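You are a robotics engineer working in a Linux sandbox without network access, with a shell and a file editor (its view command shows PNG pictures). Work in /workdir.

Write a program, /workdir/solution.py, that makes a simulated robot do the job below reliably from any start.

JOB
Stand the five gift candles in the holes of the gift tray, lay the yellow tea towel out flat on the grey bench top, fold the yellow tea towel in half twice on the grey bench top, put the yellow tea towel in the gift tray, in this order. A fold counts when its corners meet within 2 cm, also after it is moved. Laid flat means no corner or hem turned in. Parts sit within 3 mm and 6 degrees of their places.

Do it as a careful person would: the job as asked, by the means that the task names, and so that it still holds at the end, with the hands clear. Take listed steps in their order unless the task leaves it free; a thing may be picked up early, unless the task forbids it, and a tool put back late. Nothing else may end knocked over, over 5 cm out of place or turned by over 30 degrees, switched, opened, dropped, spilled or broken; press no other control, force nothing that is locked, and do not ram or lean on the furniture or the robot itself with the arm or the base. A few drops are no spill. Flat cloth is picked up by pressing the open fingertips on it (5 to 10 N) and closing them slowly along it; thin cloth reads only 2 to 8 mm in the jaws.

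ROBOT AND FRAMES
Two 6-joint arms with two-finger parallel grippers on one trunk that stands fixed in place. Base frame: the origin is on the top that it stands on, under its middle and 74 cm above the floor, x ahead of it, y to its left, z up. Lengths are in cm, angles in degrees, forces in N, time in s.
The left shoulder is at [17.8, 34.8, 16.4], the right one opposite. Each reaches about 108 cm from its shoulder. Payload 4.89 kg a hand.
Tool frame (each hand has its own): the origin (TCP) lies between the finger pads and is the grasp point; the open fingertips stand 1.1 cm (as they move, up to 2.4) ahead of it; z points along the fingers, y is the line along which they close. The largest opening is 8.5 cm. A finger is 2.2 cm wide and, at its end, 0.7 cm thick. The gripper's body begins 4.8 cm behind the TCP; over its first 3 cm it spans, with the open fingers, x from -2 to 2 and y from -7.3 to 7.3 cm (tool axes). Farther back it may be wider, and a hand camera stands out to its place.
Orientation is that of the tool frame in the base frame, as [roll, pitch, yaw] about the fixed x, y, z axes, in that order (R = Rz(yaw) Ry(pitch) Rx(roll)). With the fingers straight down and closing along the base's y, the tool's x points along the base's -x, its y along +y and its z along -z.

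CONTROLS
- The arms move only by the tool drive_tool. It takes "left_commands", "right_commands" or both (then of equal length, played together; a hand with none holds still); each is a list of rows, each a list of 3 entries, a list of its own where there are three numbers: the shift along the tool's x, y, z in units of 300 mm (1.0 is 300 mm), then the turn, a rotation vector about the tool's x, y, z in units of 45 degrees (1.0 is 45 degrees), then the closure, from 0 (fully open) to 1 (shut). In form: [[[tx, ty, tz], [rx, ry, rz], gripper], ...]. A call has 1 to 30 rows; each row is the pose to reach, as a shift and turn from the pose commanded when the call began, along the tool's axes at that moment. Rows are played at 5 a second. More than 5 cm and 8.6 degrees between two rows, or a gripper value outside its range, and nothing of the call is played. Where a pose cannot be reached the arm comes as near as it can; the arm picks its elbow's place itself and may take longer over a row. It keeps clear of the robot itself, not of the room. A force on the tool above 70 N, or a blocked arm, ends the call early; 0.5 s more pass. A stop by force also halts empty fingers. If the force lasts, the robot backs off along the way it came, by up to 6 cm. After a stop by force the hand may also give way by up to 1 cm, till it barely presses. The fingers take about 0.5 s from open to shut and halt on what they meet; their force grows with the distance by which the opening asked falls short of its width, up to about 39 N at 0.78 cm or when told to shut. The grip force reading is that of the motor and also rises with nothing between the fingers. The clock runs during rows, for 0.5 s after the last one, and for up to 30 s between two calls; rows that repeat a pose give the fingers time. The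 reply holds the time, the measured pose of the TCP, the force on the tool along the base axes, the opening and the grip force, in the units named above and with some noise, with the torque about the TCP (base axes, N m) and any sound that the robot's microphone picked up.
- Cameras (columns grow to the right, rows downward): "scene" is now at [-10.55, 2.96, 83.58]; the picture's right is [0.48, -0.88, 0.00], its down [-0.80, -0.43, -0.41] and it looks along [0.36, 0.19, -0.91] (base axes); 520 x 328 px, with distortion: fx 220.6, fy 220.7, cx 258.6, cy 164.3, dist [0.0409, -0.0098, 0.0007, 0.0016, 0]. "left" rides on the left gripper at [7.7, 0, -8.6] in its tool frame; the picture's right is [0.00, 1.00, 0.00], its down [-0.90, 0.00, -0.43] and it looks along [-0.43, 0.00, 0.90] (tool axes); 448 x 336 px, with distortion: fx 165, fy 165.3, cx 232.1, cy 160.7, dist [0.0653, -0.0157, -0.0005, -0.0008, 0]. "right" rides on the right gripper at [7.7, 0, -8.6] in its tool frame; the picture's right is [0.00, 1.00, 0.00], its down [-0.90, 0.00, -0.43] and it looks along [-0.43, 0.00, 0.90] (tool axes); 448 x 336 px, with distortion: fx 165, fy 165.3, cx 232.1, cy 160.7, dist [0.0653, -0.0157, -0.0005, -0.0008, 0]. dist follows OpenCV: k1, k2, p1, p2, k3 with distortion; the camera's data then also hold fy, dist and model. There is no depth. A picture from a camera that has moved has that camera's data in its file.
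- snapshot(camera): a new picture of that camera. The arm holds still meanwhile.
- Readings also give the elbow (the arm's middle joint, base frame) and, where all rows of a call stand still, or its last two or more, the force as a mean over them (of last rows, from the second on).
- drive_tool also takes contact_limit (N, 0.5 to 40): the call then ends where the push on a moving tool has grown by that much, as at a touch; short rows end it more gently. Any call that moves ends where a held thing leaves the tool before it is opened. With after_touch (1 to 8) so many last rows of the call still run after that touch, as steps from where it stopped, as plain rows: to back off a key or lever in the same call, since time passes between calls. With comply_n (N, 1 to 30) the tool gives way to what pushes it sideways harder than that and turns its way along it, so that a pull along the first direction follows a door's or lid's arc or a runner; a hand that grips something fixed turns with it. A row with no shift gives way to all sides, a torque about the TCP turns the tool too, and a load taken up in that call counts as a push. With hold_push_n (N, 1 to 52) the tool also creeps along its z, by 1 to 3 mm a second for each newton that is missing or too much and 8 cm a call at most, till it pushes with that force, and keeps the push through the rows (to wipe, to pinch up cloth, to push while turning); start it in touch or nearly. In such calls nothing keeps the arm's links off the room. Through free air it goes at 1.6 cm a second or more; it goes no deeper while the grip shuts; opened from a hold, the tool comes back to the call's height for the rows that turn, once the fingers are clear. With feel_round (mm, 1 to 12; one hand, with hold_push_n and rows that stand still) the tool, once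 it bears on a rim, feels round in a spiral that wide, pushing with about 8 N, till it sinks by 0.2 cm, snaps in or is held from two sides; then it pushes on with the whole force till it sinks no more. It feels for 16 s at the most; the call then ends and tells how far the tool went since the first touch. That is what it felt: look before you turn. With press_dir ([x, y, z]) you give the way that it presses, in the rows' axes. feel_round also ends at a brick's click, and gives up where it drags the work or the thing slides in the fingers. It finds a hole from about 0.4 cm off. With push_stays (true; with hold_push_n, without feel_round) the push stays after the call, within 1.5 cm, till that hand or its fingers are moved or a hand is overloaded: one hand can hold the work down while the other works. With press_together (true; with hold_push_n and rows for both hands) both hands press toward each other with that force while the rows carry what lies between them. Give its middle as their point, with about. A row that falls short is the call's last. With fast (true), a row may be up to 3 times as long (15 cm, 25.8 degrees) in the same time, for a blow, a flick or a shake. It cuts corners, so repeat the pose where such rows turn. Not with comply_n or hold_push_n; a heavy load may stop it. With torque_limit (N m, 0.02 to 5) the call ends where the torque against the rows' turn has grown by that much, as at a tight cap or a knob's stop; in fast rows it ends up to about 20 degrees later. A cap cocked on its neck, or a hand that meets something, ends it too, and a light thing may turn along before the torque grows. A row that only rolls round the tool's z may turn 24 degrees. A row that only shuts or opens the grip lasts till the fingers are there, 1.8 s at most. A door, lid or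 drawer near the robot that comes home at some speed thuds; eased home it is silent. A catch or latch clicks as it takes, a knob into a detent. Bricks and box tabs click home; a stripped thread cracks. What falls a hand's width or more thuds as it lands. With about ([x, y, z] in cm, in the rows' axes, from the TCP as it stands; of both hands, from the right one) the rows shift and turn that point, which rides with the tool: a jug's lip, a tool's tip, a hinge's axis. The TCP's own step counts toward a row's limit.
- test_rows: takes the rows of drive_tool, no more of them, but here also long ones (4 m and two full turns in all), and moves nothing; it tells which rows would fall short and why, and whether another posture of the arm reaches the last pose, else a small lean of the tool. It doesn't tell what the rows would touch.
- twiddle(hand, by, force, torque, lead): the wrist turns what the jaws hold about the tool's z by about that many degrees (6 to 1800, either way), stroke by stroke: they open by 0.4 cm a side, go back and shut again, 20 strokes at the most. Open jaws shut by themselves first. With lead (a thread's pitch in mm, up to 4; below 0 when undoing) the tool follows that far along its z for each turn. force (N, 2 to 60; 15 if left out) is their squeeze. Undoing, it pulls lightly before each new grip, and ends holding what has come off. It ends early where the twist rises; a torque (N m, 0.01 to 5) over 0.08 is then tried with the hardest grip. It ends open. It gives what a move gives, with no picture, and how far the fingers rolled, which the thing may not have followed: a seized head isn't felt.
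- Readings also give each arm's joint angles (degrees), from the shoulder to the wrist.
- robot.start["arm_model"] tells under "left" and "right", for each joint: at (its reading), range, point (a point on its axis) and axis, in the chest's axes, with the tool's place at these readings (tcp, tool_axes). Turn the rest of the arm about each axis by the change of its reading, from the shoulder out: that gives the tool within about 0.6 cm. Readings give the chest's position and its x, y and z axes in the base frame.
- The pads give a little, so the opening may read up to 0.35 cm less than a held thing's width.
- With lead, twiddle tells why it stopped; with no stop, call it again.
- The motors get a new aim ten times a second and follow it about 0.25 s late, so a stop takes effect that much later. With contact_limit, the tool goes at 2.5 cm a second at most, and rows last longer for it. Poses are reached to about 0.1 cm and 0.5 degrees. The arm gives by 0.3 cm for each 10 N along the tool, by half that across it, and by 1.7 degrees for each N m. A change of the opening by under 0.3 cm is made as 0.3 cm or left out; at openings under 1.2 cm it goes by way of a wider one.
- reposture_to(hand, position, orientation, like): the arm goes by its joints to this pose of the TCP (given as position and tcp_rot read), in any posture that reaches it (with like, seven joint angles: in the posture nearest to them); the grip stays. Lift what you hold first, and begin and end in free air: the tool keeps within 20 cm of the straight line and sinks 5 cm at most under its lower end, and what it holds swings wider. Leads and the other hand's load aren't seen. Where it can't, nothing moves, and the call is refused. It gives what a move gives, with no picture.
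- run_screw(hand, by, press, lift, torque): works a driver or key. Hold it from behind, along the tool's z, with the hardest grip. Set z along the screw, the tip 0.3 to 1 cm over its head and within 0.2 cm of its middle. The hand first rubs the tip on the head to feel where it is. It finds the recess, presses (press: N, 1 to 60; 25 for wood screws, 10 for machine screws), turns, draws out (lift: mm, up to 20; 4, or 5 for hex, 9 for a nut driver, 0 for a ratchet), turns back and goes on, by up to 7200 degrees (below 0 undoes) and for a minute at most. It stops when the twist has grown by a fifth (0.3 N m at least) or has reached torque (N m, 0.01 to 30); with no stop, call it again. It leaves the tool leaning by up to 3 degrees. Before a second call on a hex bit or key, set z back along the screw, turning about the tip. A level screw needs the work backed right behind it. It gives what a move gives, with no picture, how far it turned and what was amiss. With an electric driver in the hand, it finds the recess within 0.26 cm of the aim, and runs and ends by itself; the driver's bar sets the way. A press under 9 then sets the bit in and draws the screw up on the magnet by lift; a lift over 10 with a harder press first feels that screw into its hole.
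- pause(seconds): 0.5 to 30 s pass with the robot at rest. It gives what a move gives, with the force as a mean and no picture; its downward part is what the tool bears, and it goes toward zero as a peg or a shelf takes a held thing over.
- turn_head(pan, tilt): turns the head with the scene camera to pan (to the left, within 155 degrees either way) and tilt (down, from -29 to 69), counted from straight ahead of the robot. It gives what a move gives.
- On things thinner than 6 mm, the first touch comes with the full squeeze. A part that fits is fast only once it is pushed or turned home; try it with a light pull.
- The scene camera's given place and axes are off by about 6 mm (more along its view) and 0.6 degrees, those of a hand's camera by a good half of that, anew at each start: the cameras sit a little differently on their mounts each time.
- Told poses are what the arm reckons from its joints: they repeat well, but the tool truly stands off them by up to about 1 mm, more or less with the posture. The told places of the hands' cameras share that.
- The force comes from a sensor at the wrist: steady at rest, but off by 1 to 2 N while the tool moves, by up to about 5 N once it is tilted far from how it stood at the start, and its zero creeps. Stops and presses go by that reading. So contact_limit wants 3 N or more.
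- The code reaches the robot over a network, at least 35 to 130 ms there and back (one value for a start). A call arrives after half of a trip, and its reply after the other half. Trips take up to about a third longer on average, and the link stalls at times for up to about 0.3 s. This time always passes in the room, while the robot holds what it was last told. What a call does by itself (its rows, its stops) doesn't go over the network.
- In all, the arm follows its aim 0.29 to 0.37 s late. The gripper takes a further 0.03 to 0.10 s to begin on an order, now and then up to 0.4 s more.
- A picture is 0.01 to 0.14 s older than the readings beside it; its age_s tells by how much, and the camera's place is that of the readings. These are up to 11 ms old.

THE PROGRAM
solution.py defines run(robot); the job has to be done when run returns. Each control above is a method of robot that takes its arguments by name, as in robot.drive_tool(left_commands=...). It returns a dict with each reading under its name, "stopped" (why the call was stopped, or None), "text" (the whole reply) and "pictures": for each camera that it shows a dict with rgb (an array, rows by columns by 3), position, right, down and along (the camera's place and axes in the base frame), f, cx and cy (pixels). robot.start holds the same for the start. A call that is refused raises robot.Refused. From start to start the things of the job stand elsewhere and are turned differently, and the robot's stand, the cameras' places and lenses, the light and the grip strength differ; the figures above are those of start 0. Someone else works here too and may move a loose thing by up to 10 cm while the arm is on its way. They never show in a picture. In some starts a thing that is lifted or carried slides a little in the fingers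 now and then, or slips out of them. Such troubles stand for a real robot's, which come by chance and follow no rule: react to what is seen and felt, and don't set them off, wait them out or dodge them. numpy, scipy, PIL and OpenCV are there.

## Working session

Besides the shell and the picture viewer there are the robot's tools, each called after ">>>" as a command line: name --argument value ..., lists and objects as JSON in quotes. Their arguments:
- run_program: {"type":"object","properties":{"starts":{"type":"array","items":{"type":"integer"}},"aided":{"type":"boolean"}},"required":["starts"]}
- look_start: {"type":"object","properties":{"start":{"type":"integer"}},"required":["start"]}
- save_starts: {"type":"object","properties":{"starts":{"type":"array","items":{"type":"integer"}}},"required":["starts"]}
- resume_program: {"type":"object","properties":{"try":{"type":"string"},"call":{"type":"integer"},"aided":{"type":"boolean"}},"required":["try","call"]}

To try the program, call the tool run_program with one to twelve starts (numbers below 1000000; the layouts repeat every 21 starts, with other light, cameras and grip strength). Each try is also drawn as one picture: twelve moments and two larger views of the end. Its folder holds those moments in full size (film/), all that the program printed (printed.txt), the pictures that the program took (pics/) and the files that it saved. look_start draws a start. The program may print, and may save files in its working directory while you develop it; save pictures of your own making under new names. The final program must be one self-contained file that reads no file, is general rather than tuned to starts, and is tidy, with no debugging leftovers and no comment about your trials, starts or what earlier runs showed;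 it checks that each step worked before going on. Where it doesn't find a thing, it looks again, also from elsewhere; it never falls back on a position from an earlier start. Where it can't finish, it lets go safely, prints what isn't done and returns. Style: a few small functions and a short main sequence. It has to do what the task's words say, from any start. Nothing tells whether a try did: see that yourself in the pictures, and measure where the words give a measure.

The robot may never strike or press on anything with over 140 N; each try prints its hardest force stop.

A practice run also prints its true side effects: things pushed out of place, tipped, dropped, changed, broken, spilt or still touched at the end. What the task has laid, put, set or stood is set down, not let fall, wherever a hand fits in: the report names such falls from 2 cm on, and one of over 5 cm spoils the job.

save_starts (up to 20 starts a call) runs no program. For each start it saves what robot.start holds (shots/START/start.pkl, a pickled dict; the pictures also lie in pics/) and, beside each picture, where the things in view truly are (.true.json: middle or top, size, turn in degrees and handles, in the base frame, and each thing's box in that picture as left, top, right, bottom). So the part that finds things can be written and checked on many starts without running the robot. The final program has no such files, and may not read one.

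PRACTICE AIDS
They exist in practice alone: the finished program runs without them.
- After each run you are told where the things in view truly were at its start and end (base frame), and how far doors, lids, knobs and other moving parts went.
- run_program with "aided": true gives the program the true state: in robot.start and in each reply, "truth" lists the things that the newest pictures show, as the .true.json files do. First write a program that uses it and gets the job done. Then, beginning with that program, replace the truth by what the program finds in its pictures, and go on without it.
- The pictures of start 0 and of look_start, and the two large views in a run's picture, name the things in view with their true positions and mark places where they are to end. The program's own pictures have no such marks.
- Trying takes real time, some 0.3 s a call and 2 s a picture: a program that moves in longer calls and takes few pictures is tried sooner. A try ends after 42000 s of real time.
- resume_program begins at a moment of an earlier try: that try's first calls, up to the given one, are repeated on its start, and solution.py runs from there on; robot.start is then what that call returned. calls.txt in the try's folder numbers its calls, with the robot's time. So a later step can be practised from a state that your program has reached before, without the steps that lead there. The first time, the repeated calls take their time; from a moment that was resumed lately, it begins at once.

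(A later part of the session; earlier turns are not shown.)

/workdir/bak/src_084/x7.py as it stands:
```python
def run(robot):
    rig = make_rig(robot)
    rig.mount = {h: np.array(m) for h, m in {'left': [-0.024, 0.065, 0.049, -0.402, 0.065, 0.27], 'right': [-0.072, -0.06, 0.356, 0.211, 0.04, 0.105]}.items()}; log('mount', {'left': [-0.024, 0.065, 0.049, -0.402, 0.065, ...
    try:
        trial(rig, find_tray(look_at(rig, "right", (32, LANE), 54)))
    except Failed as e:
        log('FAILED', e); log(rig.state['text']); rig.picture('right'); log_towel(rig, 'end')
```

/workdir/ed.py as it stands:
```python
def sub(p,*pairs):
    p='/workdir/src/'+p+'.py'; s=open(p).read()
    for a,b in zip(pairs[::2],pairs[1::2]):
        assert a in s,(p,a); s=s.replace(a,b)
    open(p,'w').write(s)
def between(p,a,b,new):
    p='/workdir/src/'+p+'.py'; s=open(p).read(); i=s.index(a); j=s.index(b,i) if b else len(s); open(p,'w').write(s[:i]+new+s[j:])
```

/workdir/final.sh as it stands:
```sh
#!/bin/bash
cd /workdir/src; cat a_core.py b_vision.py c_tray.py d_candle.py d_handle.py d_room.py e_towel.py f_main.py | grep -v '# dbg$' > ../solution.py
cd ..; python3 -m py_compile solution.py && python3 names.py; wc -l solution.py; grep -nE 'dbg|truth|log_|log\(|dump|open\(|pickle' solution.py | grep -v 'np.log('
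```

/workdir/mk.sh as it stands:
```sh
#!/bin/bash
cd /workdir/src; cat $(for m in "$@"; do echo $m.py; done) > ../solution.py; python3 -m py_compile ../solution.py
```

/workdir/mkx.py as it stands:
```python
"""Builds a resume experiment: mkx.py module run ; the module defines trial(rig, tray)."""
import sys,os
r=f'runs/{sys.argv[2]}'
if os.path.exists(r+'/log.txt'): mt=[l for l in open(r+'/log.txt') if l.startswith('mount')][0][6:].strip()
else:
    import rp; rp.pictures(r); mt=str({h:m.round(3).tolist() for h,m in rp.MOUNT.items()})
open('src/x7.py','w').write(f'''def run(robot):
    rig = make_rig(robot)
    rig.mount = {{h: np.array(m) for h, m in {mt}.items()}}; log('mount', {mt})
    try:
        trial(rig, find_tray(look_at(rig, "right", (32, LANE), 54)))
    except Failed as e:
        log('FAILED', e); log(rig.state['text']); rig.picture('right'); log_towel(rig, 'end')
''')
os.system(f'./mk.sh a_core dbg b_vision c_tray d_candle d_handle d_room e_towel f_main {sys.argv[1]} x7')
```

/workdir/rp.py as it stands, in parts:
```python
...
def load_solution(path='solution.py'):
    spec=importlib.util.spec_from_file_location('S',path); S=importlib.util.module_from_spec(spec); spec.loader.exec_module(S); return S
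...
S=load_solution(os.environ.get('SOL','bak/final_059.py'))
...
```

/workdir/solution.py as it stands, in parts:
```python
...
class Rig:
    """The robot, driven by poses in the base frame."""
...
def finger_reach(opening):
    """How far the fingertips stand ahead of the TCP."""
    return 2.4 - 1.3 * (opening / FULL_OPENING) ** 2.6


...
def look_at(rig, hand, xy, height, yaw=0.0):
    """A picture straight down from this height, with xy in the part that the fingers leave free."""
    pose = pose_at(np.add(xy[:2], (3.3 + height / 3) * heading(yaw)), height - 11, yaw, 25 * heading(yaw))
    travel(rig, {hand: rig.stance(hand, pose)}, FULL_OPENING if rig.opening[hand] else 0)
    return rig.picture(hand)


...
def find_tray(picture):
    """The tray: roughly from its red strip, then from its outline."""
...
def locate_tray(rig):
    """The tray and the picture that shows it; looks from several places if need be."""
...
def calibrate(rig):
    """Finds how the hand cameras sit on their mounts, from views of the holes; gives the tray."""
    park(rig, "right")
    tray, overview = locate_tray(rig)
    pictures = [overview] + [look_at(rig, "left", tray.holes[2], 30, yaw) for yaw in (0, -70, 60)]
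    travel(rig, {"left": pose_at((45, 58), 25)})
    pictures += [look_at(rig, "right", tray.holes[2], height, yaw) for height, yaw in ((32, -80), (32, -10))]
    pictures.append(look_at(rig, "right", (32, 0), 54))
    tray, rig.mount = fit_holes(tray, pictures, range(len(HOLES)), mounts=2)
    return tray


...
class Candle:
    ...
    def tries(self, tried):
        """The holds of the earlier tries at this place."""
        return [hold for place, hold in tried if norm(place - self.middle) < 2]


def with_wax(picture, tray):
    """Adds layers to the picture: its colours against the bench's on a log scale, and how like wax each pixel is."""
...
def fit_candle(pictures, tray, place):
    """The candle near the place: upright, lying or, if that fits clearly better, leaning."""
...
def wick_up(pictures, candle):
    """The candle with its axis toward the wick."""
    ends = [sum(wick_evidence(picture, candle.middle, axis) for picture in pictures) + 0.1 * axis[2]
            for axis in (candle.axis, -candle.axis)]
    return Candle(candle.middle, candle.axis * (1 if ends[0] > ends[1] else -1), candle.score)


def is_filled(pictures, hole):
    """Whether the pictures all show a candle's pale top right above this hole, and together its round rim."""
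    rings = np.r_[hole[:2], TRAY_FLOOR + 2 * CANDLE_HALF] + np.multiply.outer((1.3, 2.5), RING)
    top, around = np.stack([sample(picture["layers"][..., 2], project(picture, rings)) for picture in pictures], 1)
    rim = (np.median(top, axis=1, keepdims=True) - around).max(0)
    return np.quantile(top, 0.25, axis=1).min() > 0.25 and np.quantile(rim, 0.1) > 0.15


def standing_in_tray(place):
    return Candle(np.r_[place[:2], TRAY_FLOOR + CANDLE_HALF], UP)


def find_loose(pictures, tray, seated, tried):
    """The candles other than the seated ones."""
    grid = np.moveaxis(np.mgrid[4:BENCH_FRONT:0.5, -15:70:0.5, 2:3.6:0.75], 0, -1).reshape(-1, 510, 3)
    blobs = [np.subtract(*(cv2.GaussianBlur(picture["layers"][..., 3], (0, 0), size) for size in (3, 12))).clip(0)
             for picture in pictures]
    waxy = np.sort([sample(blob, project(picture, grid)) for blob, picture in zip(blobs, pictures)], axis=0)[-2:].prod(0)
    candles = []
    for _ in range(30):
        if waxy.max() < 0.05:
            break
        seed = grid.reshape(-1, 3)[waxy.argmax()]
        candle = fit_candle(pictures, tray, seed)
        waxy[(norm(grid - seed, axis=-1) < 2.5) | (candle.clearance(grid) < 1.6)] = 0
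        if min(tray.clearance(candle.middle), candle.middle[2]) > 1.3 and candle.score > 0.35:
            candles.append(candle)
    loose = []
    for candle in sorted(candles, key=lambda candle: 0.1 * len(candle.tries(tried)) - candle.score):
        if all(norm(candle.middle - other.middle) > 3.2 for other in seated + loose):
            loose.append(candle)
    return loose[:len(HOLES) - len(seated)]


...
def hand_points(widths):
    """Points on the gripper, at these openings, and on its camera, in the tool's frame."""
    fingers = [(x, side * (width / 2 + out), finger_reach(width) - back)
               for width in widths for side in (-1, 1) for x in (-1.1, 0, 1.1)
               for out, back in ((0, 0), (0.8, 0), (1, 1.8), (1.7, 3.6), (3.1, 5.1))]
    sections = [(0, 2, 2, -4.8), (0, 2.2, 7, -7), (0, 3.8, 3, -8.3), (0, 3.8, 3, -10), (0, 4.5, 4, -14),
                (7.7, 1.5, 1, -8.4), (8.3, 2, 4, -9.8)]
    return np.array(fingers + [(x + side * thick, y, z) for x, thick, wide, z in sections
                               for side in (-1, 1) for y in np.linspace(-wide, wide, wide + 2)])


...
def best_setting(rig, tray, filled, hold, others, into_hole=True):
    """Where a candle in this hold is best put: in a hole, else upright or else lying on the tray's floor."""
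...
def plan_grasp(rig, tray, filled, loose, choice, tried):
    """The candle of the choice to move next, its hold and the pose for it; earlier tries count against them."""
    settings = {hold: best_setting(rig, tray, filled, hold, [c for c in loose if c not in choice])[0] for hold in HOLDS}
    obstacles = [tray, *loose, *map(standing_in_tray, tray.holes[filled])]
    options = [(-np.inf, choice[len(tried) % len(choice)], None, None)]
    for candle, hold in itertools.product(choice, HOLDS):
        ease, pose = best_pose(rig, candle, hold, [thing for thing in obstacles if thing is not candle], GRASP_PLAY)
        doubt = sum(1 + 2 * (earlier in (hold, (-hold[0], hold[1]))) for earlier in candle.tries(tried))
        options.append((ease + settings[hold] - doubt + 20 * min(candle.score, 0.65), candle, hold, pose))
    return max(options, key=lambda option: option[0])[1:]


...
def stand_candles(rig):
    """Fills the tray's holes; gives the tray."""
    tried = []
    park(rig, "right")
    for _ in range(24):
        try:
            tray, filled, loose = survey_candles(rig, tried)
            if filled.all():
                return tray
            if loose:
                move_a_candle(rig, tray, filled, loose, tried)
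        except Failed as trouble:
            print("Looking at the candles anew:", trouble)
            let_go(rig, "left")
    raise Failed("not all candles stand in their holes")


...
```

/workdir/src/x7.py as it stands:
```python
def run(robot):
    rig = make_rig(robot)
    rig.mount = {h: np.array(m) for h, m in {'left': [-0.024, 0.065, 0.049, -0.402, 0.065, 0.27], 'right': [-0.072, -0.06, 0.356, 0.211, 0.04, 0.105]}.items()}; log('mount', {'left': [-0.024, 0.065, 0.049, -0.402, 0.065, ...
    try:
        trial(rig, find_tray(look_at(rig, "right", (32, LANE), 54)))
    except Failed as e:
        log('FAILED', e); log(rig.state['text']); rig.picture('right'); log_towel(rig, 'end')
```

```bash
cd /workdir; PYTHONPATH=/workdir python3 - <<'E'
from ed import *
sub('d_handle','''    fingers = [(x, side * (width / 2 + out), finger_reach(width) - back)
               for width in widths for side in (-1, 1) for x in (-1.1, 0, 1.1)
               for out, back in ((0, 0), (0.8, 0), (1, 1.8), (1.7, 3.6), (3.1, 5.1))]
''','''    outline = [(0, 0), *((np.interp(back, (0, 1.8, 3.6, 5), (0.8, 1, 1.7, 3.1)), back) for back in np.linspace(0, 5, 11))]
    fingers = [(x, side * (width / 2 + out), finger_reach(width) - back)
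               for width in widths for side in (-1, 1) for x in (-1.1, 1.1) for out, back in outline]
''')
sub('d_handle','''sum(1 + 2 * (earlier in''','''sum(1 + 3 * (earlier in''')
sub('d_handle','''    tray, overview = locate_tray(rig)
    pictures = [overview, look_at(rig, "left", (24, 46), 44, -80), look_at(rig, "left", (34, 44), 47)]
''','''    tray, overview = locate_tray(rig)
    back = max(18.5 - tray.holes[:, 0].min(), 0)    # keeps a hole near the robot in the pictures
    if back:
        overview = look_at(rig, "left", (31 - back, 20), 44)
    pictures = [overview, look_at(rig, "left", (24, 46), 44, -80), look_at(rig, "left", (34 - back, 44), 47)]
''')
sub('d_handle','for _ in range(24):','for _ in range(36):')
sub('d_candle','''key=lambda candle: 0.1 * len(candle.tries(tried)) - candle.score):''','''key=lambda candle: sum(0.04 if hold else 0.12 for hold in candle.tries(tried)) - candle.score):''')
E
./final.sh
cat > pl.py <<'E'
from rp import *
import pickle,time
from multiprocessing import Pool
cv2.setNumThreads(1)
np.set_printoptions(precision=1,suppress=True,linewidth=220)
O=load_solution('bak/final_084.py')
class R:
    start={'left_width':8.5,'right_width':8.5,'arm_model':{'left':{'point':[[6,42,0]]},'right':{'point':[[6,-42,0]]}},'chest position':[0,0,16.4]}
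def one(r):
    ps=pictures(r); out=[]; n=0
    for i in range(7,len(ps)-7):
        z=[p['position'][2] for p in ps[i:i+7]]
        if all(p['hand']=='left' for p in ps[i:i+7]) and abs(z[1]-44)<3.5 and abs(z[2]-47)<3.5 and abs(z[3]-30)<3.5 and z[0]>40 and abs(z[4]-26)<4:
            n+=1
            if n>6: break
            tray=S.find_tray(ps[i]); P=[S.with_wax(q,tray) for q in ps[i:i+3]]
            filled=np.array([S.is_filled(P[::2],h) for h in tray.holes])
            L=S.find_loose(P,tray,[S.standing_in_tray(h) for h in tray.holes[filled]],[])
            if not L: continue
            I=[S.with_wax(q,tray) for q in ps[i+4:i+7]]
            aim=ps[i+6]['position'][:2]-(6+26/3,0)
            c=min(L,key=lambda c:np.linalg.norm(c.middle[:2]-aim)); L.remove(c)
            c=S.wick_up(I,S.fit_candle(I,tray,c.middle))
            res=[]
            for M in (O,S):
                rig=M.Rig(R); t=time.process_time()
                _,hold,pose=M.plan_grasp(rig,tray,filled,L,[c],[])
                w,sp,g=M.best_setting(rig,tray,filled,hold,L) if hold else (0,None,None)
                res.append((hold,pose,w,sp,round(time.process_time()-t,1)))
            a,b=res
            same=a[0]==b[0] and (a[0] is None or (np.allclose(a[1],b[1]) and np.allclose(a[3],b[3])))
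            print(r[-3:],ps[i]['call'],round(c.tilt),a[0],'same' if same else f'-> {b[0]} {a[1]} {b[1]} | {a[2]:.1f} {b[2]:.1f} {a[3]} {b[3]}',a[4],b[4],flush=True)
if __name__=='__main__':
    Pool(2).map(one,sorted(glob.glob('runs/084_start*'))+sorted(glob.glob('runs/082_start*'))[:9]+['runs/068_start264','runs/077_start303'],1)
E
SOL=solution.py timeout 570 python3 pl.py > /tmp/pl.txt; sort -s -n -k1,1 /tmp/pl.txt | grep -v same; grep -c same /tmp/pl.txt; tail -3 /tmp/pl.txt
```

```text
undefined set()
unused set()
1360 solution.py
264 55 0 (15, 1.1) -> (15, 1.1) [42.2 44.9  6.  13.7  6.1 24. ] [42.2 44.9  6.  13.7  6.1 24. ] | 3.6 3.7 [ 27.8  27.3   5.6  12.1  -8.8 -36. ] [ 27.8  27.4   5.6  13.7  -6.1 -24. ] 2.0 2.0
308 55 0 (0, 1.1) -> (-15, 1.1) [45.4 45.3  6.2 -0.  -0.  24. ] [ 45.1  45.2   6.1 -13.7  -6.1  24. ] | 3.6 3.6 [35.  30.8  5.7 -0.  -0.  84. ] [ 47.1  30.2   5.6 -12.1  -8.8  36. ] 2.0 2.0
308 104 0 (30, 1.5) -> (30, 1.5) [ 23.   41.    6.3  29.3  -6.2 -12. ] [ 23.   41.    6.3  29.3  -6.2 -12. ] | 3.4 3.3 [ 23.1  30.7   5.9  20.1 -22.3 -48. ] [ 23.2  30.8   5.9  24.3 -17.6 -36. ] 1.6 1.6
309 66 0 (0, 1.1) -> (-15, 1.1) [44.  47.8  6.2 -0.  -0.  36. ] [ 43.7  47.6   6.1 -12.1  -8.8  36. ] | 3.6 3.6 [35.3 28.   5.7 -0.  -0.  72. ] [ 47.1  25.2   5.6 -13.7  -6.1  24. ] 1.9 2.0
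309 92 0 (0, 1.1) -> (-15, 1.1) [52.7 47.3  5.3 -0.  -0.  36. ] [ 52.3  47.1   5.2 -12.1  -8.8  36. ] | 3.5 3.6 [47.4 25.5  5.7 -0.  -0.  -0. ] [ 47.1  25.3   5.6 -13.7  -6.1  24. ] 1.8 1.8
310 64 0 (0, 1.1) -> (15, 1.1) [50.2 43.9  6.1 -0.  -0.  24. ] [50.6 44.1  6.1 13.7  6.1 24. ] | 3.5 3.6 [43.9 26.7  5.7 -0.  -0.  -0. ] [ 31.9  28.6   5.6  10.  -11.1 -48. ] 2.0 2.0
310 88 0 (15, 1.1) -> (15, 1.1) [44.9 47.3  6.3 12.1  8.8 36. ] [44.9 47.3  6.3 12.1  8.8 36. ] | 3.5 3.6 [ 31.9  28.5   5.6   7.5 -13.  -60. ] [ 32.   28.6   5.6  10.  -11.1 -48. ] 1.8 1.8
311 48 0 (15, 1.1) -> (-15, 1.1) [42.3 44.5  6.2 13.7  6.1 24. ] [ 41.6  44.2   6.2 -13.7  -6.1  24. ] | 3.5 3.6 [ 28.5  30.8   5.6  12.1  -8.8 -36. ] [ 40.1  33.    5.6 -10.  -11.1  48. ] 2.0 2.0
311 72 0 (15, 1.1) -> (15, 1.1) [28.1 43.8  6.2 13.7  6.1 24. ] [28.1 43.8  6.2 13.7  6.1 24. ] | 3.3 3.4 [ 40.7  33.2   5.6  14.7  -3.1 -12. ] [  40.1   33.     5.6  -10.   -11.1 -132. ] 1.8 1.8
311 97 0 (30, 1.5) -> (30, 1.5) [ 22.3  44.2   6.2  29.3  -6.2 -12. ] [ 22.3  44.2   6.2  29.3  -6.2 -12. ] | 3.4 3.3 [ 22.7  29.4   5.9  24.3 -17.6 -36. ] [ 22.8  29.5   5.9  27.4 -12.2 -24. ] 1.6 1.6
312 56 0 (0, 1.1) -> (15, 1.1) [48.5 43.8  6.  -0.  -0.  24. ] [48.9 44.   6.  13.7  6.1 24. ] | 3.6 3.6 [35.1 27.1  5.7 -0.  -0.  84. ] [ 29.1  26.9   5.6  10.  -11.1 -48. ] 2.1 2.1
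312 81 0 (15, 1.1) -> (15, 1.1) [35.3 43.8  6.1 13.7  6.1 24. ] [35.3 43.8  6.1 13.7  6.1 24. ] | 3.5 3.5 [ 29.1  26.9   5.6  10.  -11.1 -48. ] [ 29.2  27.    5.6  12.1  -8.8 -36. ] 1.8 1.9
312 105 0 (30, 1.5) -> (-15, 1.1) [25.6 44.8  6.3 24.3 17.6 36. ] [ 25.4  44.3   6.   15.   -0.  180. ] | 3.3 3.6 [ 23.2  26.8   5.9  20.1 -22.3 -48. ] [ 47.2  26.8   5.6 -12.1  -8.8  36. ] 1.7 1.7
313 146 0 (-15, 1.1) -> (-15, 1.1) [ 26.   14.7   5.8  -4.6 -14.3  72. ] [ 26.   14.7   5.8  -4.6 -14.3  72. ] | 3.5 3.7 [ 39.4   6.6   5.6 -13.7   6.1 -24. ] [ 39.4   6.7   5.6 -12.1   8.8 -36. ] 1.7 1.7
313 171 0 (30, 1.5) -> (30, 1.5) [24.9 40.8  6.5 29.3  6.2 12. ] [24.9 40.8  6.5 29.3  6.2 12. ] | 3.3 3.1 [  34.5   30.1    5.9  -15.   -26.  -120. ] [35.6 30.7  5.9 30.  -0.  -0. ] 1.4 1.5
314 55 0 (0, 1.1) -> (15, 1.1) [35.2 42.4  6.2 -0.  -0.  24. ] [35.6 42.6  6.2 13.7  6.1 24. ] | 3.6 3.6 [34.1 31.   5.7 -0.  -0.  84. ] [ 28.1  30.9   5.6  10.  -11.1 -48. ] 2.0 2.0
314 81 0 (0, 1.1) -> (-15, 1.1) [43.1 43.4  6.2 -0.  -0.  24. ] [ 42.8  43.3   6.1 -13.7  -6.1  24. ] | 3.5 3.6 [46.7 30.7  5.7 -0.  -0.  12. ] [ 46.4  30.5   5.6 -12.1  -8.8  36. ] 1.8 1.8
314 132 0 (30, 1.5) -> (30, 1.5) [23.  47.7  6.3 27.4 12.2 24. ] [23.  47.7  6.3 27.4 12.2 24. ] | 3.3 3.3 [ 22.4  30.8   5.9  20.1 -22.3 -48. ] [ 22.5  30.9   5.9  24.3 -17.6 -36. ] 1.5 1.5
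315 68 0 (15, 1.1) -> (15, 1.1) [30.3 45.9  6.1 12.1  8.8 36. ] [30.3 45.9  6.1 12.1  8.8 36. ] | 3.5 3.6 [ 31.8  30.    5.6  10.  -11.1 -48. ] [ 31.9  30.1   5.6  12.1  -8.8 -36. ] 2.0 2.1
315 138 0 (30, 1.5) -> (30, 1.5) [18.9 48.8  6.4 29.3  6.2 12. ] [18.9 48.8  6.4 29.3  6.2 12. ] | 3.5 3.3 [ 20.   28.1   5.9  24.3 -17.6 -36. ] [ 20.1  28.2   5.9  27.4 -12.2 -24. ] 1.4 1.5
316 73 0 (0, 1.1) -> (-15, 1.1) [49.8 48.3  6.1 -0.  -0.  36. ] [ 49.5  48.1   6.1 -12.1  -8.8  36. ] | 3.6 3.7 [ 36.4   9.7   5.7  -0.   -0.  -84. ] [ 36.1   9.9   5.6 -12.1   8.8 -36. ] 1.9 1.9
320 31 0 (15, 1.1) -> (15, 1.1) [39.7 40.5  6.2 13.7  6.1 24. ] [39.7 40.5  6.2 13.7  6.1 24. ] | 3.7 3.7 [ 22.2  16.7   5.6  14.7  -3.1 -12. ] [ 22.4  10.3   5.6  12.1  -8.8 -36. ] 2.2 2.3
320 55 0 (15, 1.1) -> (15, 1.1) [34.2 42.7  6.2 13.7  6.1 24. ] [34.2 42.7  6.2 13.7  6.1 24. ] | 3.7 3.7 [ 22.5  10.4   5.6  13.7  -6.1 -24. ] [ 22.4  10.3   5.6  12.1  -8.8 -36. ] 2.0 2.1
321 55 90 (53, 1.5) -> (53, 1.5) [ 42.7  32.8   3.1  -1.9 -36.9  87.1] [ 42.5  32.8   3.1 -12.2 -36.7  91.1] | 2.9 2.9 [ 37.   26.1   5.5  35.5 -39.4 -48. ] [ 37.   26.1   5.5  35.5 -39.4 -48. ] 2.0 2.0
321 129 90 (-53, 1.5) -> (-45, 1.5) [23.5 53.3  3.1 -0.9 37.  91.4] [23.5 53.5  3.  -1.1 45.  91.4] | 2.5 2.8 [ 48.2  27.2   5.5 -42.9 -31.2  36. ] [ 48.4  27.2   5.7 -36.4 -26.5  36. ] 0.4 0.4
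322 31 0 (15, 1.1) -> (15, 1.1) [52.  48.6  6.  12.1  8.8 36. ] [52.  48.6  6.  12.1  8.8 36. ] | 3.7 3.7 [ 29.   27.6   5.6  12.1  -8.8 -36. ] [ 29.1  27.8   5.6  14.7  -3.1 -12. ] 2.2 2.2
322 83 0 (15, 1.1) -> (15, 1.1) [30.7 43.8  6.  13.7  6.1 24. ] [30.7 43.8  6.  13.7  6.1 24. ] | 3.4 3.3 [ 24.2  23.7   5.6  14.7  -3.1 -12. ] [24.2 23.8  5.6 15.  -0.   0. ] 1.8 1.9
323 105 90 (-53, 1.5) -> (-53, 1.5) [49.9 54.2  3.1 -1.4 37.  92.3] [49.9 54.2  3.1 -1.4 37.  92.3] | 2.4 2.4 [ 40.8  30.    5.5 -16.4 -50.4  72. ] [ 45.7   7.    5.5 -53.    0.   -0. ] 1.5 1.6
323 127 0 (0, 1.1) -> (-15, 1.1) [50.4 51.6  5.2 -0.  -0.  36. ] [ 50.1  51.4   5.2 -12.1  -8.8  36. ] | 3.5 3.7 [41.2 31.2  5.7 -0.  -0.  12. ] [ 46.6   7.3   5.6 -12.1   8.8 -36. ] 1.7 1.7
324 90 44 (15, 1.1) -> (-15, 1.1) [ 41.3  37.3   5.3  -6.2 -29.2  95.2] [ 41.3  37.3   5.3  -6.2 -29.2 -84.8] | 3.6 3.7 [45.2 20.6  5.6 14.7  3.1 12. ] [ 47.3   8.7   5.6 -12.1   8.8 -36. ] 1.8 1.8
324 116 90 (53, 1.5) -> (53, 1.5) [ 28.4  34.9   3.1   2.1 -36.9  93.3] [ 28.2  34.9   3.1  -8.1 -37.8  97.3] | 2.5 2.5 [42.8 33.5  5.5 35.5 39.4 48. ] [42.8 33.5  5.5 35.5 39.4 48. ] 1.6 1.6
325 104 54 (-30, 1.5) -> (-15, 1.1) [ 37.2  36.3   5.3  -0.3 -23.6 -90.6] [ 37.2  36.2   4.9  -0.4 -38.6 -90.6] | 3.5 3.7 [ 40.    6.9   5.9 -24.3  17.6 -36. ] [ 40.3   6.7   5.6 -12.1   8.8 -36. ] 1.6 1.6
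326 110 0 (15, 1.1) -> (-15, 1.1) [29.  46.3  6.2 12.1  8.8 36. ] [ 29.   45.8   6.2  12.1  -8.8 144. ] | 3.3 3.7 [ 44.9  31.9   5.6  14.7  -3.1 -12. ] [ 48.7   7.8   5.6 -12.1   8.8 -36. ] 1.6 1.7
326 134 0 (-30, 1.5) -> (-30, 1.5) [ 21.   48.1   6.3  29.3  -6.2 168. ] [ 21.   48.1   6.3  29.3  -6.2 168. ] | 3.5 3.2 [ 48.4   7.8   5.9 -24.3  17.6 -36. ] [ 48.5   7.9   5.9 -20.1  22.3 -48. ] 1.5 1.5
327 56 0 (15, 1.1) -> (15, 1.1) [42.1 44.9  6.1 13.7  6.1 24. ] [42.1 44.9  6.1 13.7  6.1 24. ] | 3.6 3.7 [ 27.7  27.3   5.6  12.1  -8.8 -36. ] [ 27.8  27.4   5.6  13.7  -6.1 -24. ] 2.0 2.0
327 150 21 (53, 1.5) -> (53, 1.5) [17.7 47.1  5.8 31.9 -2.6 -4.6] [17.7 47.1  5.8 31.9 -2.6 -4.6] | 2.5 2.5 [ 17.   23.2   5.5  51.8 -11.  -12. ] [ 16.4  22.5   5.5  26.5 -45.9 -60. ] 1.4 1.4
328 47 0 (15, 1.1) -> (15, 1.1) [29.1 44.3  5.9 12.1  8.8 36. ] [29.1 44.3  5.9 12.1  8.8 36. ] | 3.6 3.7 [ 30.1  29.    5.6  12.1  -8.8 -36. ] [ 30.2  29.1   5.6  13.7  -6.1 -24. ] 1.9 1.9
328 71 0 (0, 1.1) -> (-15, 1.1) [35.6 44.   6.2 -0.  -0.  24. ] [ 35.4  43.6   6.1  -4.6 -14.3  72. ] | 3.5 3.6 [41.8 32.8  5.7 -0.  -0.  12. ] [ 41.6  32.5   5.6  -7.5 -13.   60. ] 1.7 1.8
329 57 0 (0, 1.1) -> (-15, 1.1) [45.4 45.3  6.3 -0.  -0.  24. ] [ 45.   45.1   6.2 -13.7  -6.1  24. ] | 3.6 3.6 [35.1 30.7  5.7 -0.  -0.  84. ] [ 47.2  30.1   5.6 -12.1  -8.8  36. ] 1.9 2.0
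329 107 0 (30, 1.5) -> (30, 1.5) [ 22.9  40.9   6.4  29.3  -6.2 -12. ] [ 22.9  40.9   6.4  29.3  -6.2 -12. ] | 3.4 3.3 [ 23.2  30.5   5.9  20.1 -22.3 -48. ] [ 23.3  30.7   5.9  24.3 -17.6 -36. ] 1.6 1.6
330 64 0 (0, 1.1) -> (-15, 1.1) [44.1 47.9  6.1 -0.  -0.  36. ] [ 43.8  47.6   6.  -12.1  -8.8  36. ] | 3.6 3.6 [35.4 27.8  5.7 -0.  -0.  72. ] [ 47.1  24.9   5.6 -13.7  -6.1  24. ] 1.9 2.0
330 88 0 (0, 1.1) -> (-15, 1.1) [52.9 47.2  5.3 -0.  -0.  36. ] [ 52.6  47.    5.3 -12.1  -8.8  36. ] | 3.5 3.6 [47.5 25.1  5.7 -0.  -0.  -0. ] [ 47.1  24.9   5.6 -13.7  -6.1  24. ] 1.8 1.9
331 56 0 (0, 1.1) -> (15, 1.1) [50.2 44.   6.  -0.  -0.  24. ] [50.5 44.2  5.9 13.7  6.1 24. ] | 3.5 3.6 [44.1 26.8  5.7 -0.  -0.   0. ] [ 32.1  28.7   5.6  10.  -11.1 -48. ] 1.9 2.0
331 82 0 (15, 1.1) -> (15, 1.1) [44.9 47.4  6.  12.1  8.8 36. ] [44.9 47.4  6.  12.1  8.8 36. ] | 3.5 3.6 [ 32.1  28.7   5.6   7.5 -13.  -60. ] [ 32.2  28.7   5.6  10.  -11.1 -48. ] 1.8 1.8
72
264 31 0 (0, 1.1) same 2.2 2.3
316 125 0 (-15, 1.1) same 1.5 1.5
264 55 0 (15, 1.1) -> (15, 1.1) [42.2 44.9  6.  13.7  6.1 24. ] [42.2 44.9  6.  13.7  6.1 24. ] | 3.6 3.7 [ 27.8  27.3   5.6  12.1  -8.8 -36. ] [ 27.8  27.4   5.6  13.7  -6.1 -24. ] 2.0 2.0
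```

```bash
cd /workdir; PYTHONPATH=/workdir python3 - <<'E'
from ed import *
sub('d_handle','''for side in (-1, 1) for x in (-1.1, 1.1) for out, back in outline]''','''for side in (-1, 1) for x in (-1.1, 0, 1.1) for out, back in outline]''')
sub('d_handle','''    outline = [(0, 0), *((np.interp(back, (0, 1.8, 3.6, 5), (0.8, 1, 1.7, 3.1)), back) for back in np.linspace(0, 5, 11))]
''','''    backs = np.linspace(0, 5.1, 12)     # closer together than the tray's walls are thick
    outline = [(0, 0), *zip(np.interp(backs, (0, 1.8, 3.6, 5.1), (0.8, 1, 1.7, 3.1)), backs)]
''')
E
./final.sh; sed -i 's/if n>6: break/if n>8: break/' pl.py
SOL=solution.py timeout 570 python3 pl.py > /tmp/pl.txt; sort -s -n -k1,1 /tmp/pl.txt | grep -v same; grep -c same /tmp/pl.txt; grep ^324 /tmp/pl.txt
```

```text
undefined set()
unused set()
1361 solution.py
308 55 0 (0, 1.1) -> (-15, 1.1) [45.4 45.4  6.1 -0.  -0.  24. ] [ 45.   45.2   6.  -13.7  -6.1  24. ] | 3.6 3.6 [35.  30.8  5.7 -0.  -0.  84. ] [ 34.8  30.5   5.6  -7.5 -13.   60. ] 2.0 2.1
308 104 0 (30, 1.5) -> (30, 1.5) [ 22.9  41.    6.5  29.3  -6.2 -12. ] [ 22.9  41.    6.5  29.3  -6.2 -12. ] | 3.4 3.3 [ 23.1  30.7   5.9  20.1 -22.3 -48. ] [ 23.2  30.8   5.9  24.3 -17.6 -36. ] 1.6 1.7
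309 66 0 (0, 1.1) -> (-15, 1.1) [44.  47.8  6.1 -0.  -0.  36. ] [ 43.7  47.6   6.1 -12.1  -8.8  36. ] | 3.6 3.6 [35.3 28.   5.7 -0.  -0.  72. ] [ 35.1  27.7   5.6 -10.  -11.1  48. ] 2.0 2.1
310 88 0 (15, 1.1) -> (15, 1.1) [44.9 47.4  6.  12.1  8.8 36. ] [44.9 47.4  6.  12.1  8.8 36. ] | 3.5 3.4 [ 31.9  28.5   5.6   7.5 -13.  -60. ] [ 32.   28.6   5.6  10.  -11.1 -48. ] 1.7 1.8
311 97 0 (30, 1.5) -> (30, 1.5) [ 22.3  44.2   6.3  29.3  -6.2 -12. ] [ 22.3  44.2   6.3  29.3  -6.2 -12. ] | 3.4 3.3 [ 22.7  29.4   5.9  24.3 -17.6 -36. ] [ 22.8  29.5   5.9  27.4 -12.2 -24. ] 1.6 1.7
312 56 0 (0, 1.1) -> (15, 1.1) [48.6 43.9  6.  -0.  -0.  24. ] [48.9 44.   6.  13.7  6.1 24. ] | 3.6 3.6 [35.1 27.1  5.7 -0.  -0.  84. ] [ 29.   26.8   5.6   4.6 -14.3 -72. ] 2.0 2.1
312 105 0 (30, 1.5) -> (-15, 1.1) [25.6 44.7  6.3 24.3 17.6 36. ] [ 25.4  44.3   6.   15.   -0.  180. ] | 3.3 3.4 [ 23.2  26.8   5.9  20.1 -22.3 -48. ] [ 47.2  26.8   5.6 -12.1  -8.8  36. ] 1.6 1.8
313 146 0 (-15, 1.1) -> (-15, 1.1) [ 26.   14.7   5.8  -4.6 -14.3  72. ] [ 26.   14.7   5.8  -4.6 -14.3  72. ] | 3.5 3.5 [ 39.4   6.6   5.6 -13.7   6.1 -24. ] [ 39.4   6.7   5.6 -12.1   8.8 -36. ] 1.6 1.7
313 171 0 (30, 1.5) -> (30, 1.5) [24.9 40.8  6.7 29.3  6.2 12. ] [24.9 40.8  6.7 29.3  6.2 12. ] | 3.3 3.1 [  34.5   30.1    5.9  -15.   -26.  -120. ] [ 35.5  30.3   5.9  24.3 -17.6 -36. ] 1.4 1.5
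314 55 0 (0, 1.1) -> (0, 1.1) [35.3 42.4  6.3 -0.  -0.  24. ] [35.3 42.4  6.3 -0.  -0.  24. ] | 3.6 3.5 [34.1 31.   5.7 -0.  -0.  84. ] [46.5 30.7  5.7 -0.  -0.  12. ] 1.9 2.2
314 132 0 (30, 1.5) -> (30, 1.5) [23.  47.7  6.2 27.4 12.2 24. ] [23.  47.7  6.2 27.4 12.2 24. ] | 3.3 3.3 [ 22.4  30.8   5.9  20.1 -22.3 -48. ] [ 22.5  30.9   5.9  24.3 -17.6 -36. ] 1.4 1.5
315 68 0 (15, 1.1) -> (15, 1.1) [30.3 46.   6.1 12.1  8.8 36. ] [30.3 46.   6.1 12.1  8.8 36. ] | 3.5 3.5 [ 31.8  30.    5.6  10.  -11.1 -48. ] [ 31.9  30.1   5.6  12.1  -8.8 -36. ] 1.9 2.0
316 73 0 (0, 1.1) -> (0, 1.1) [49.8 48.3  6.2 -0.  -0.  36. ] [49.8 48.3  6.2 -0.  -0.  36. ] | 3.6 3.5 [ 36.4   9.7   5.7  -0.   -0.  -84. ] [ 24.    8.7   5.7  -0.   -0.  -36. ] 1.8 1.9
321 55 90 (53, 1.5) -> (53, 1.5) [ 42.7  32.8   3.1  -1.9 -36.9  87.1] [ 42.5  32.8   3.1 -12.2 -36.7  91.1] | 2.9 2.9 [ 37.   26.1   5.5  35.5 -39.4 -48. ] [ 37.   26.1   5.5  35.5 -39.4 -48. ] 2.0 2.1
321 129 90 (-53, 1.5) -> (-45, 1.5) [23.5 53.3  3.1 -0.9 37.  91.4] [23.5 53.5  3.  -1.1 45.  91.4] | 2.5 2.8 [ 48.2  27.2   5.5 -42.9 -31.2  36. ] [ 48.4  27.2   5.7 -36.4 -26.5  36. ] 0.5 0.5
322 83 0 (15, 1.1) -> (30, 1.5) [30.7 43.8  6.  13.7  6.1 24. ] [31.  43.9  6.3 27.4 12.2 24. ] | 3.4 3.5 [ 24.2  23.7   5.6  14.7  -3.1 -12. ] [ 19.6  19.5   5.9  24.3 -17.6 -36. ] 1.8 1.9
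323 105 90 (-53, 1.5) -> (-53, 1.5) [49.9 54.2  3.1 -1.4 37.  92.3] [49.9 54.2  3.1 -1.4 37.  92.3] | 2.4 2.3 [ 40.8  30.    5.5 -16.4 -50.4  72. ] [ 41.3  32.3   5.5   5.5  52.7 -96. ] 1.6 1.7
323 175 90 (-53, 1.5) -> (-53, 1.5) [35.4 15.9  3.6 37.   0.1  0.2] [35.4 15.9  3.6 37.   0.1  0.2] | 2.4 2.3 [ 45.7   7.    5.5 -53.    0.   -0. ] [ 46.1   7.9   5.5 -35.5  39.4 -48. ] 1.4 1.5
324 70 90 (53, 1.5) -> (53, 1.5) [ 28.4  34.9   3.2   2.1 -36.9  93.2] [ 28.2  34.9   3.2  -8.2 -37.8  97.3] | 2.9 2.9 [45.9 20.8  5.5 51.8 11.  12. ] [45.9 20.8  5.5 51.8 11.  12. ] 1.6 1.7
324 90 45 (15, 1.1) -> (45, 1.5) [ 41.3  37.3   5.3  -6.1 -29.7  95.5] [41.4 37.7  5.8 -0.   0.2 84.7] | 3.6 3.1 [45.2 20.6  5.6 14.7  3.1 12. ] [45.8 20.7  5.7 44.   9.4 12. ] 1.8 1.9
324 116 90 (53, 1.5) -> (53, 1.5) [ 28.4  34.9   3.1   2.1 -36.9  93.3] [ 28.2  34.9   3.1  -8.1 -37.8  97.3] | 2.5 2.5 [42.8 33.5  5.5 35.5 39.4 48. ] [42.8 33.5  5.5 35.5 39.4 48. ] 1.6 1.7
324 182 90 (53, 1.5) -> (53, 1.5) [ 28.5  34.9   3.2   2.5 -36.9  93.9] [ 28.2  34.8   3.2  -7.7 -37.8  97.9] | 2.5 2.5 [42.8 33.5  5.5 35.5 39.4 48. ] [42.8 33.5  5.5 35.5 39.4 48. ] 1.4 1.5
326 110 0 (15, 1.1) -> (15, 1.1) [29.  46.3  6.  12.1  8.8 36. ] [29.  46.3  6.  12.1  8.8 36. ] | 3.3 3.2 [ 44.9  31.9   5.6  14.7  -3.1 -12. ] [ 44.9  31.8   5.6  13.7  -6.1 -24. ] 1.7 1.8
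326 134 0 (-30, 1.5) -> (-30, 1.5) [ 21.   48.1   6.3  29.3  -6.2 168. ] [ 21.   48.1   6.3  29.3  -6.2 168. ] | 3.5 3.2 [ 48.4   7.8   5.9 -24.3  17.6 -36. ] [ 48.5   7.9   5.9 -20.1  22.3 -48. ] 1.5 1.6
327 56 0 (15, 1.1) -> (0, 1.1) [42.1 44.9  6.  13.7  6.1 24. ] [41.8 44.8  6.1 -0.  -0.  24. ] | 3.6 3.5 [ 27.7  27.3   5.6  12.1  -8.8 -36. ] [39.1 31.7  5.7 -0.  -0.  12. ] 2.0 2.1
327 150 21 (53, 1.5) -> (53, 1.5) [17.7 47.1  5.8 31.7 -2.3 -4.2] [17.7 47.1  5.8 31.7 -2.3 -4.2] | 2.5 2.5 [ 17.   23.2   5.5  51.8 -11.  -12. ] [ 16.4  22.5   5.5  26.5 -45.9 -60. ] 1.4 1.5
327 170 20 (53, 1.5) -> (53, 1.5) [17.7 47.2  5.8 33.1 -1.7 -2.9] [17.7 47.2  5.8 33.1 -1.7 -2.9] | 2.5 2.5 [ 17.   23.3   5.5  51.8 -11.  -12. ] [ 16.4  22.5   5.5  26.5 -45.9 -60. ] 1.4 1.5
327 190 20 (53, 1.5) -> (53, 1.5) [17.7 47.2  5.8 32.7 -2.2 -3.8] [17.7 47.2  5.8 32.7 -2.2 -3.8] | 2.5 2.5 [ 17.   23.2   5.5  51.8 -11.  -12. ] [ 16.4  22.4   5.5  26.5 -45.9 -60. ] 1.4 1.5
328 47 0 (15, 1.1) -> (15, 1.1) [29.1 44.3  6.  12.1  8.8 36. ] [29.1 44.3  6.  12.1  8.8 36. ] | 3.6 3.5 [ 30.1  29.    5.6  12.1  -8.8 -36. ] [ 30.2  29.1   5.6  13.7  -6.1 -24. ] 2.0 2.1
328 120 90 (53, 1.5) -> (53, 1.5) [ 16.5  54.    3.1  -7.7  37.8 -59. ] [ 16.5  54.    3.1  -7.7  37.8 -59. ] | 2.5 2.4 [ 18.6  24.6   5.5  26.5 -45.9 -60. ] [ 18.1  24.5   5.5   5.5 -52.7 -84. ] 1.4 1.5
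329 57 0 (0, 1.1) -> (-15, 1.1) [45.4 45.4  6.1 -0.  -0.  24. ] [ 45.1  45.2   6.1 -13.7  -6.1  24. ] | 3.6 3.6 [35.1 30.7  5.7 -0.  -0.  84. ] [ 34.9  30.4   5.6  -7.5 -13.   60. ] 2.0 2.1
329 107 0 (30, 1.5) -> (30, 1.5) [ 22.9  41.    6.3  29.3  -6.2 -12. ] [ 22.9  41.    6.3  29.3  -6.2 -12. ] | 3.4 3.3 [ 23.2  30.5   5.9  20.1 -22.3 -48. ] [ 23.3  30.7   5.9  24.3 -17.6 -36. ] 1.6 1.7
330 64 0 (0, 1.1) -> (-15, 1.1) [44.1 47.8  6.3 -0.  -0.  36. ] [ 43.8  47.6   6.2 -12.1  -8.8  36. ] | 3.6 3.6 [35.4 27.8  5.7 -0.  -0.  72. ] [ 35.1  27.5   5.6 -10.  -11.1  48. ] 2.0 2.1
331 82 0 (15, 1.1) -> (15, 1.1) [44.9 47.3  6.1 12.1  8.8 36. ] [44.9 47.3  6.1 12.1  8.8 36. ] | 3.5 3.4 [ 32.1  28.7   5.6   7.5 -13.  -60. ] [ 32.2  28.7   5.6  10.  -11.1 -48. ] 1.8 1.9
82
324 22 0 (15, 1.1) same 2.1 2.2
324 46 90 (-53, 1.5) same 1.8 1.9
324 70 90 (53, 1.5) -> (53, 1.5) [ 28.4  34.9   3.2   2.1 -36.9  93.2] [ 28.2  34.9   3.2  -8.2 -37.8  97.3] | 2.9 2.9 [45.9 20.8  5.5 51.8 11.  12. ] [45.9 20.8  5.5 51.8 11.  12. ] 1.6 1.7
324 90 45 (15, 1.1) -> (45, 1.5) [ 41.3  37.3   5.3  -6.1 -29.7  95.5] [41.4 37.7  5.8 -0.   0.2 84.7] | 3.6 3.1 [45.2 20.6  5.6 14.7  3.1 12. ] [45.8 20.7  5.7 44.   9.4 12. ] 1.8 1.9
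324 116 90 (53, 1.5) -> (53, 1.5) [ 28.4  34.9   3.1   2.1 -36.9  93.3] [ 28.2  34.9   3.1  -8.1 -37.8  97.3] | 2.5 2.5 [42.8 33.5  5.5 35.5 39.4 48. ] [42.8 33.5  5.5 35.5 39.4 48. ] 1.6 1.7
324 136 90 (-53, 1.5) same 1.6 1.7
324 162 90 (53, 1.5) same 1.4 1.5
324 182 90 (53, 1.5) -> (53, 1.5) [ 28.5  34.9   3.2   2.5 -36.9  93.9] [ 28.2  34.8   3.2  -7.7 -37.8  97.9] | 2.5 2.5 [42.8 33.5  5.5 35.5 39.4 48. ] [42.8 33.5  5.5 35.5 39.4 48. ] 1.4 1.5
```

```bash
cd /workdir; diff bak/final_084.py solution.py; SOL=bak/final_084.py python3 mkx.py y9 084_start324; tail -12 solution.py
```

```text
571c571
<     for candle in sorted(candles, key=lambda candle: 0.1 * len(candle.tries(tried)) - candle.score):
---
>     for candle in sorted(candles, key=lambda candle: sum(0.04 if hold else 0.12 for hold in candle.tries(tried)) - candle.score):
592a593,594
>     backs = np.linspace(0, 5.1, 12)     # closer together than the tray's walls are thick
>     outline = [(0, 0), *zip(np.interp(backs, (0, 1.8, 3.6, 5.1), (0.8, 1, 1.7, 3.1)), backs)]
594,595c596
<                for width in widths for side in (-1, 1) for x in (-1.1, 0, 1.1)
<                for out, back in ((0, 0), (0.8, 0), (1, 1.8), (1.7, 3.6), (3.1, 5.1))]
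---
>                for width in widths for side in (-1, 1) for x in (-1.1, 0, 1.1) for out, back in outline]
655c656
<         doubt = sum(1 + 2 * (earlier in (hold, (-hold[0], hold[1]))) for earlier in candle.tries(tried))
---
>         doubt = sum(1 + 3 * (earlier in (hold, (-hold[0], hold[1]))) for earlier in candle.tries(tried))
663c664,667
<     pictures = [overview, look_at(rig, "left", (24, 46), 44, -80), look_at(rig, "left", (34, 44), 47)]
---
>     back = max(18.5 - tray.holes[:, 0].min(), 0)    # keeps a hole near the robot in the pictures
>     if back:
>         overview = look_at(rig, "left", (31 - back, 20), 44)
>     pictures = [overview, look_at(rig, "left", (24, 46), 44, -80), look_at(rig, "left", (34 - back, 44), 47)]
759c763
<     for _ in range(24):
---
>     for _ in range(36):
        let_go(rig, *HANDS)
        print(f"Not done: {'; '.join(to_do) or 'the last check'}. Reason: {trouble}")
        log("FAILED", trouble)  # dbg
def trial(rig, tray):
    stand_candles(rig); log('DONE')
def run(robot):
    rig = make_rig(robot)
    rig.mount = {h: np.array(m) for h, m in {'left': [0.006, -0.106, 0.302, -0.077, -0.241, -0.146], 'right': [0.051, -0.06, 0.173, -0.115, -0.058, -0.088]}.items()}; log('mount', {'left': [0.006, -0.106, 0.302, -0.077, -0.241, -0.146], 'right': [0.051, -0.06, 0.173, -0.115, -0.058, -0.088]})
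    try:
        trial(rig, find_tray(look_at(rig, "right", (32, LANE), 54)))
    except Failed as e:
        log('FAILED', e); log(rig.state['text']); rig.picture('right'); log_towel(rig, 'end')
```

>>> resume_program --try "084_start324" --call 160 --aided true

```text
start 324: the program ran to its end; ended at 460 s after 35 calls; force stops 0; side effects: none; picture: runs/085_start324/film.png
truly, at the start (base frame, cm): gift tray middle [33.4, 17.9, 1.5], turned 13.0 degrees; gift candle middle [38.5, 52.5, 1.9], turned 4.0 degrees; gift candle middle [41.4, 38.8, 3.1], turned 169.0 degrees; gift candle middle [28.2, 37.3, 1.9], turned -177.0 degrees; gift candle middle [30.1, 46.8, 3.5], turned 93.0 degrees; gift candle middle [22.8, 53.2, 1.9], turned -8.0 degrees; yellow tea towel middle [33.7, -16.8, 2.0], its own corners [[23.5, -23.9, 0.1], [28.8, -15.7, 0.1], [29.3, -8.9, 0.8], [51.0, -20.7, 0.1]], 23% lying open; grey bench top top [15.7, -10.4, 0.0], turned -90.0 degrees; gift tray top [30.6, 17.2, 0.5], turned 13.0 degrees; green t-shirt middle [15.7, 69.3, 3.6], its own corners (two of the hem, then the upper outer ends) [[23.6, 69.0, 0.3], [16.1, 67.1, 0.2], [13.8, 79.3, 0.1], [21.6, 62.2, 0.3]], the middle of its top edge [6.3, 74.6, 0.2], 18% lying open; tealight pack middle [49.2, -46.8, 1.0], turned 93.0 degrees; candle board middle [35.5, 44.2, 0.5], turned 90.0 degrees; birthday candle pack middle [41.4, -46.8, 0.9], turned 93.0 degrees
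truly, at the end (base frame, cm): gift tray middle [33.5, 17.9, 1.5], turned 13.0 degrees; gift candle middle [46.1, 14.5, 3.1], turned -129.0 degrees; gift candle middle [44.7, 20.4, 3.1], turned 80.0 degrees; gift candle middle [42.0, 32.5, 3.1], turned 120.0 degrees; gift candle middle [43.4, 26.5, 3.1], turned 58.0 degrees; gift candle middle [47.4, 8.4, 3.1], turned -117.0 degrees; yellow tea towel middle [33.7, -16.8, 2.0], its own corners [[23.5, -23.9, 0.1], [28.8, -15.7, 0.1], [29.3, -8.9, 0.8], [51.0, -20.7, 0.1]], 23% lying open; grey bench top top [15.7, -10.4, 0.0], turned -90.0 degrees; gift tray top [30.6, 17.2, 0.5], turned 13.0 degrees; tealight pack middle [49.2, -46.8, 1.0], turned 93.0 degrees; birthday candle pack middle [41.4, -46.8, 0.9], turned 93.0 degrees; green mailer right inner wall middle [39.5, -58.6, 0.2], turned to 0.0 degrees (shut 90.0, open 0.0); green mailer right wall top middle [39.5, -62.1, 0.2], turned to 0.0 degrees (shut 90.0, open 0.0); matchbox middle [33.8, -46.8, 0.8], turned 93.0 degrees; green mailer right front ear middle [48.6, -66.7, 0.2], turned to -0.0 degrees (shut 90.0, open 0.0); green mailer right outer wall middle [39.5, -65.7, 0.2], turned to -0.0 degrees (shut 90.0, open 0.0)
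truly, parts that move: green mailer right inner wall turns from 90 (shut) to 0 (open) degrees: 0 at the start, 0 to 0 on the way, 0 at the end; green mailer right wall top turns from 90 (shut) to 0 (open) degrees: 0 at the start, 0 to 0 on the way, 0 at the end; green mailer right front ear turns from 90 (shut) to 0 (open) degrees: -0 at the start, -0 to -0 on the way, -0 at the end; green mailer right outer wall turns from 90 (shut) to 0 (open) degrees: -0 at the start, -0 to -0 on the way, -0 at the end
```

```bash
cd /workdir; grep -v '^   \. ' runs/085_start324/log.txt | cut -c1-200; grep '^   \. ' runs/085_start324/log.txt | sed -n 9,20p
```

```text
mount {'left': [0.006, -0.106, 0.302, -0.077, -0.241, -0.146], 'right': [0.051, -0.06, 0.173, -0.115, -0.058, -0.088]}
  contrast 0.35
  contrast 0.7
# survey 11 404.9 [33.57 17.92] 13.1 [1 1 1 1 0]
  scores [0.89 0.48 0.43]
  inspect 17 [ 0.05  0.11 -0.17] 90:90 s0.89 [-0.06 -0.05 -0.08] 90:90 s0.80
  hold (53, 1.5) [28.29 37.25  1.95] [ 28.18  34.84   3.12  -8.15 -37.76  97.32]
  still there 0.66
  goal [41.97 32.61  3.1 ] [35.46 39.39 48.  ]
  held 24 [ 0.06  0.06 -0.04] 0:1 s0.00
   ! stopped in row 6 (left hand): the force on the too
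  above 1.66 [-0.5, 0.4, -1.2]
  felt 0.11
  contrast 0.7
# survey 35 460.3 [33.58 17.96] 13.1 [1 1 1 1 1]
  scores [0.46]
DONE
   . 16 t=417.9 left [46.22 37.37 14.99 25.1   0.04  0.1 ] F [-0.4, 0.5, -0.4] w 8.52 0.1
   . 18 t=425.1 left [ 27.64  32.68   9.69  -8.6  -37.83  97.09] F [-0.6, 1.0, -0.1] w 6.24 0.0
   . 20 t=428.7 left [ 28.17  34.83   3.1   -8.15 -37.99  97.61] F [-1.8, 1.3, 0.6] w 6.24 0.0
   . 21 t=430.4 left [ 28.18  34.83   3.11  -7.87 -37.82  97.55] F [-0.9, 1.3, 0.0] w 3.76 21.8
   . 22 t=432.1 left [ 27.7   32.62   9.8   -8.21 -37.65  97.07] F [-0.6, 2.1, -1.0] w 3.76 21.5
   . 23 t=437.3 left [42.75 33.43 11.98 35.29 39.41 48.  ] F [-0.3, 0.7, -1.6] w 3.76 21.6
   . 25 t=439.9 left [42.77 33.46  7.63 35.38 39.33 47.95] F [0.2, 0.3, -1.5] w 3.76 21.2
   . 26 t=441.6 left [42.77 33.46  7.16 35.77 39.52 48.  ] F [-0.5, 0.4, -1.2] w 3.76 21.3
   . 27 t=444.7 left [42.77 33.46  5.61 35.87 39.7  48.2 ] F [-1.2, -1.2, 6.1] w 3.76 21.4
   . 28 t=446.4 left [42.76 33.46  5.61 35.85 39.58 48.05] F [-0.3, 0.1, -1.9] w 5.16 0.0
   . 29 t=448.1 left [44.87 35.83 11.68 35.72 39.56 48.15] F [0.5, -0.2, -1.0] w 5.16 0.1
   . 30 t=451.8 left [48.88 19.95 32.94 25.   -0.19 -0.22] F [-0.8, -0.3, 0.0] w 8.52 0.1
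```

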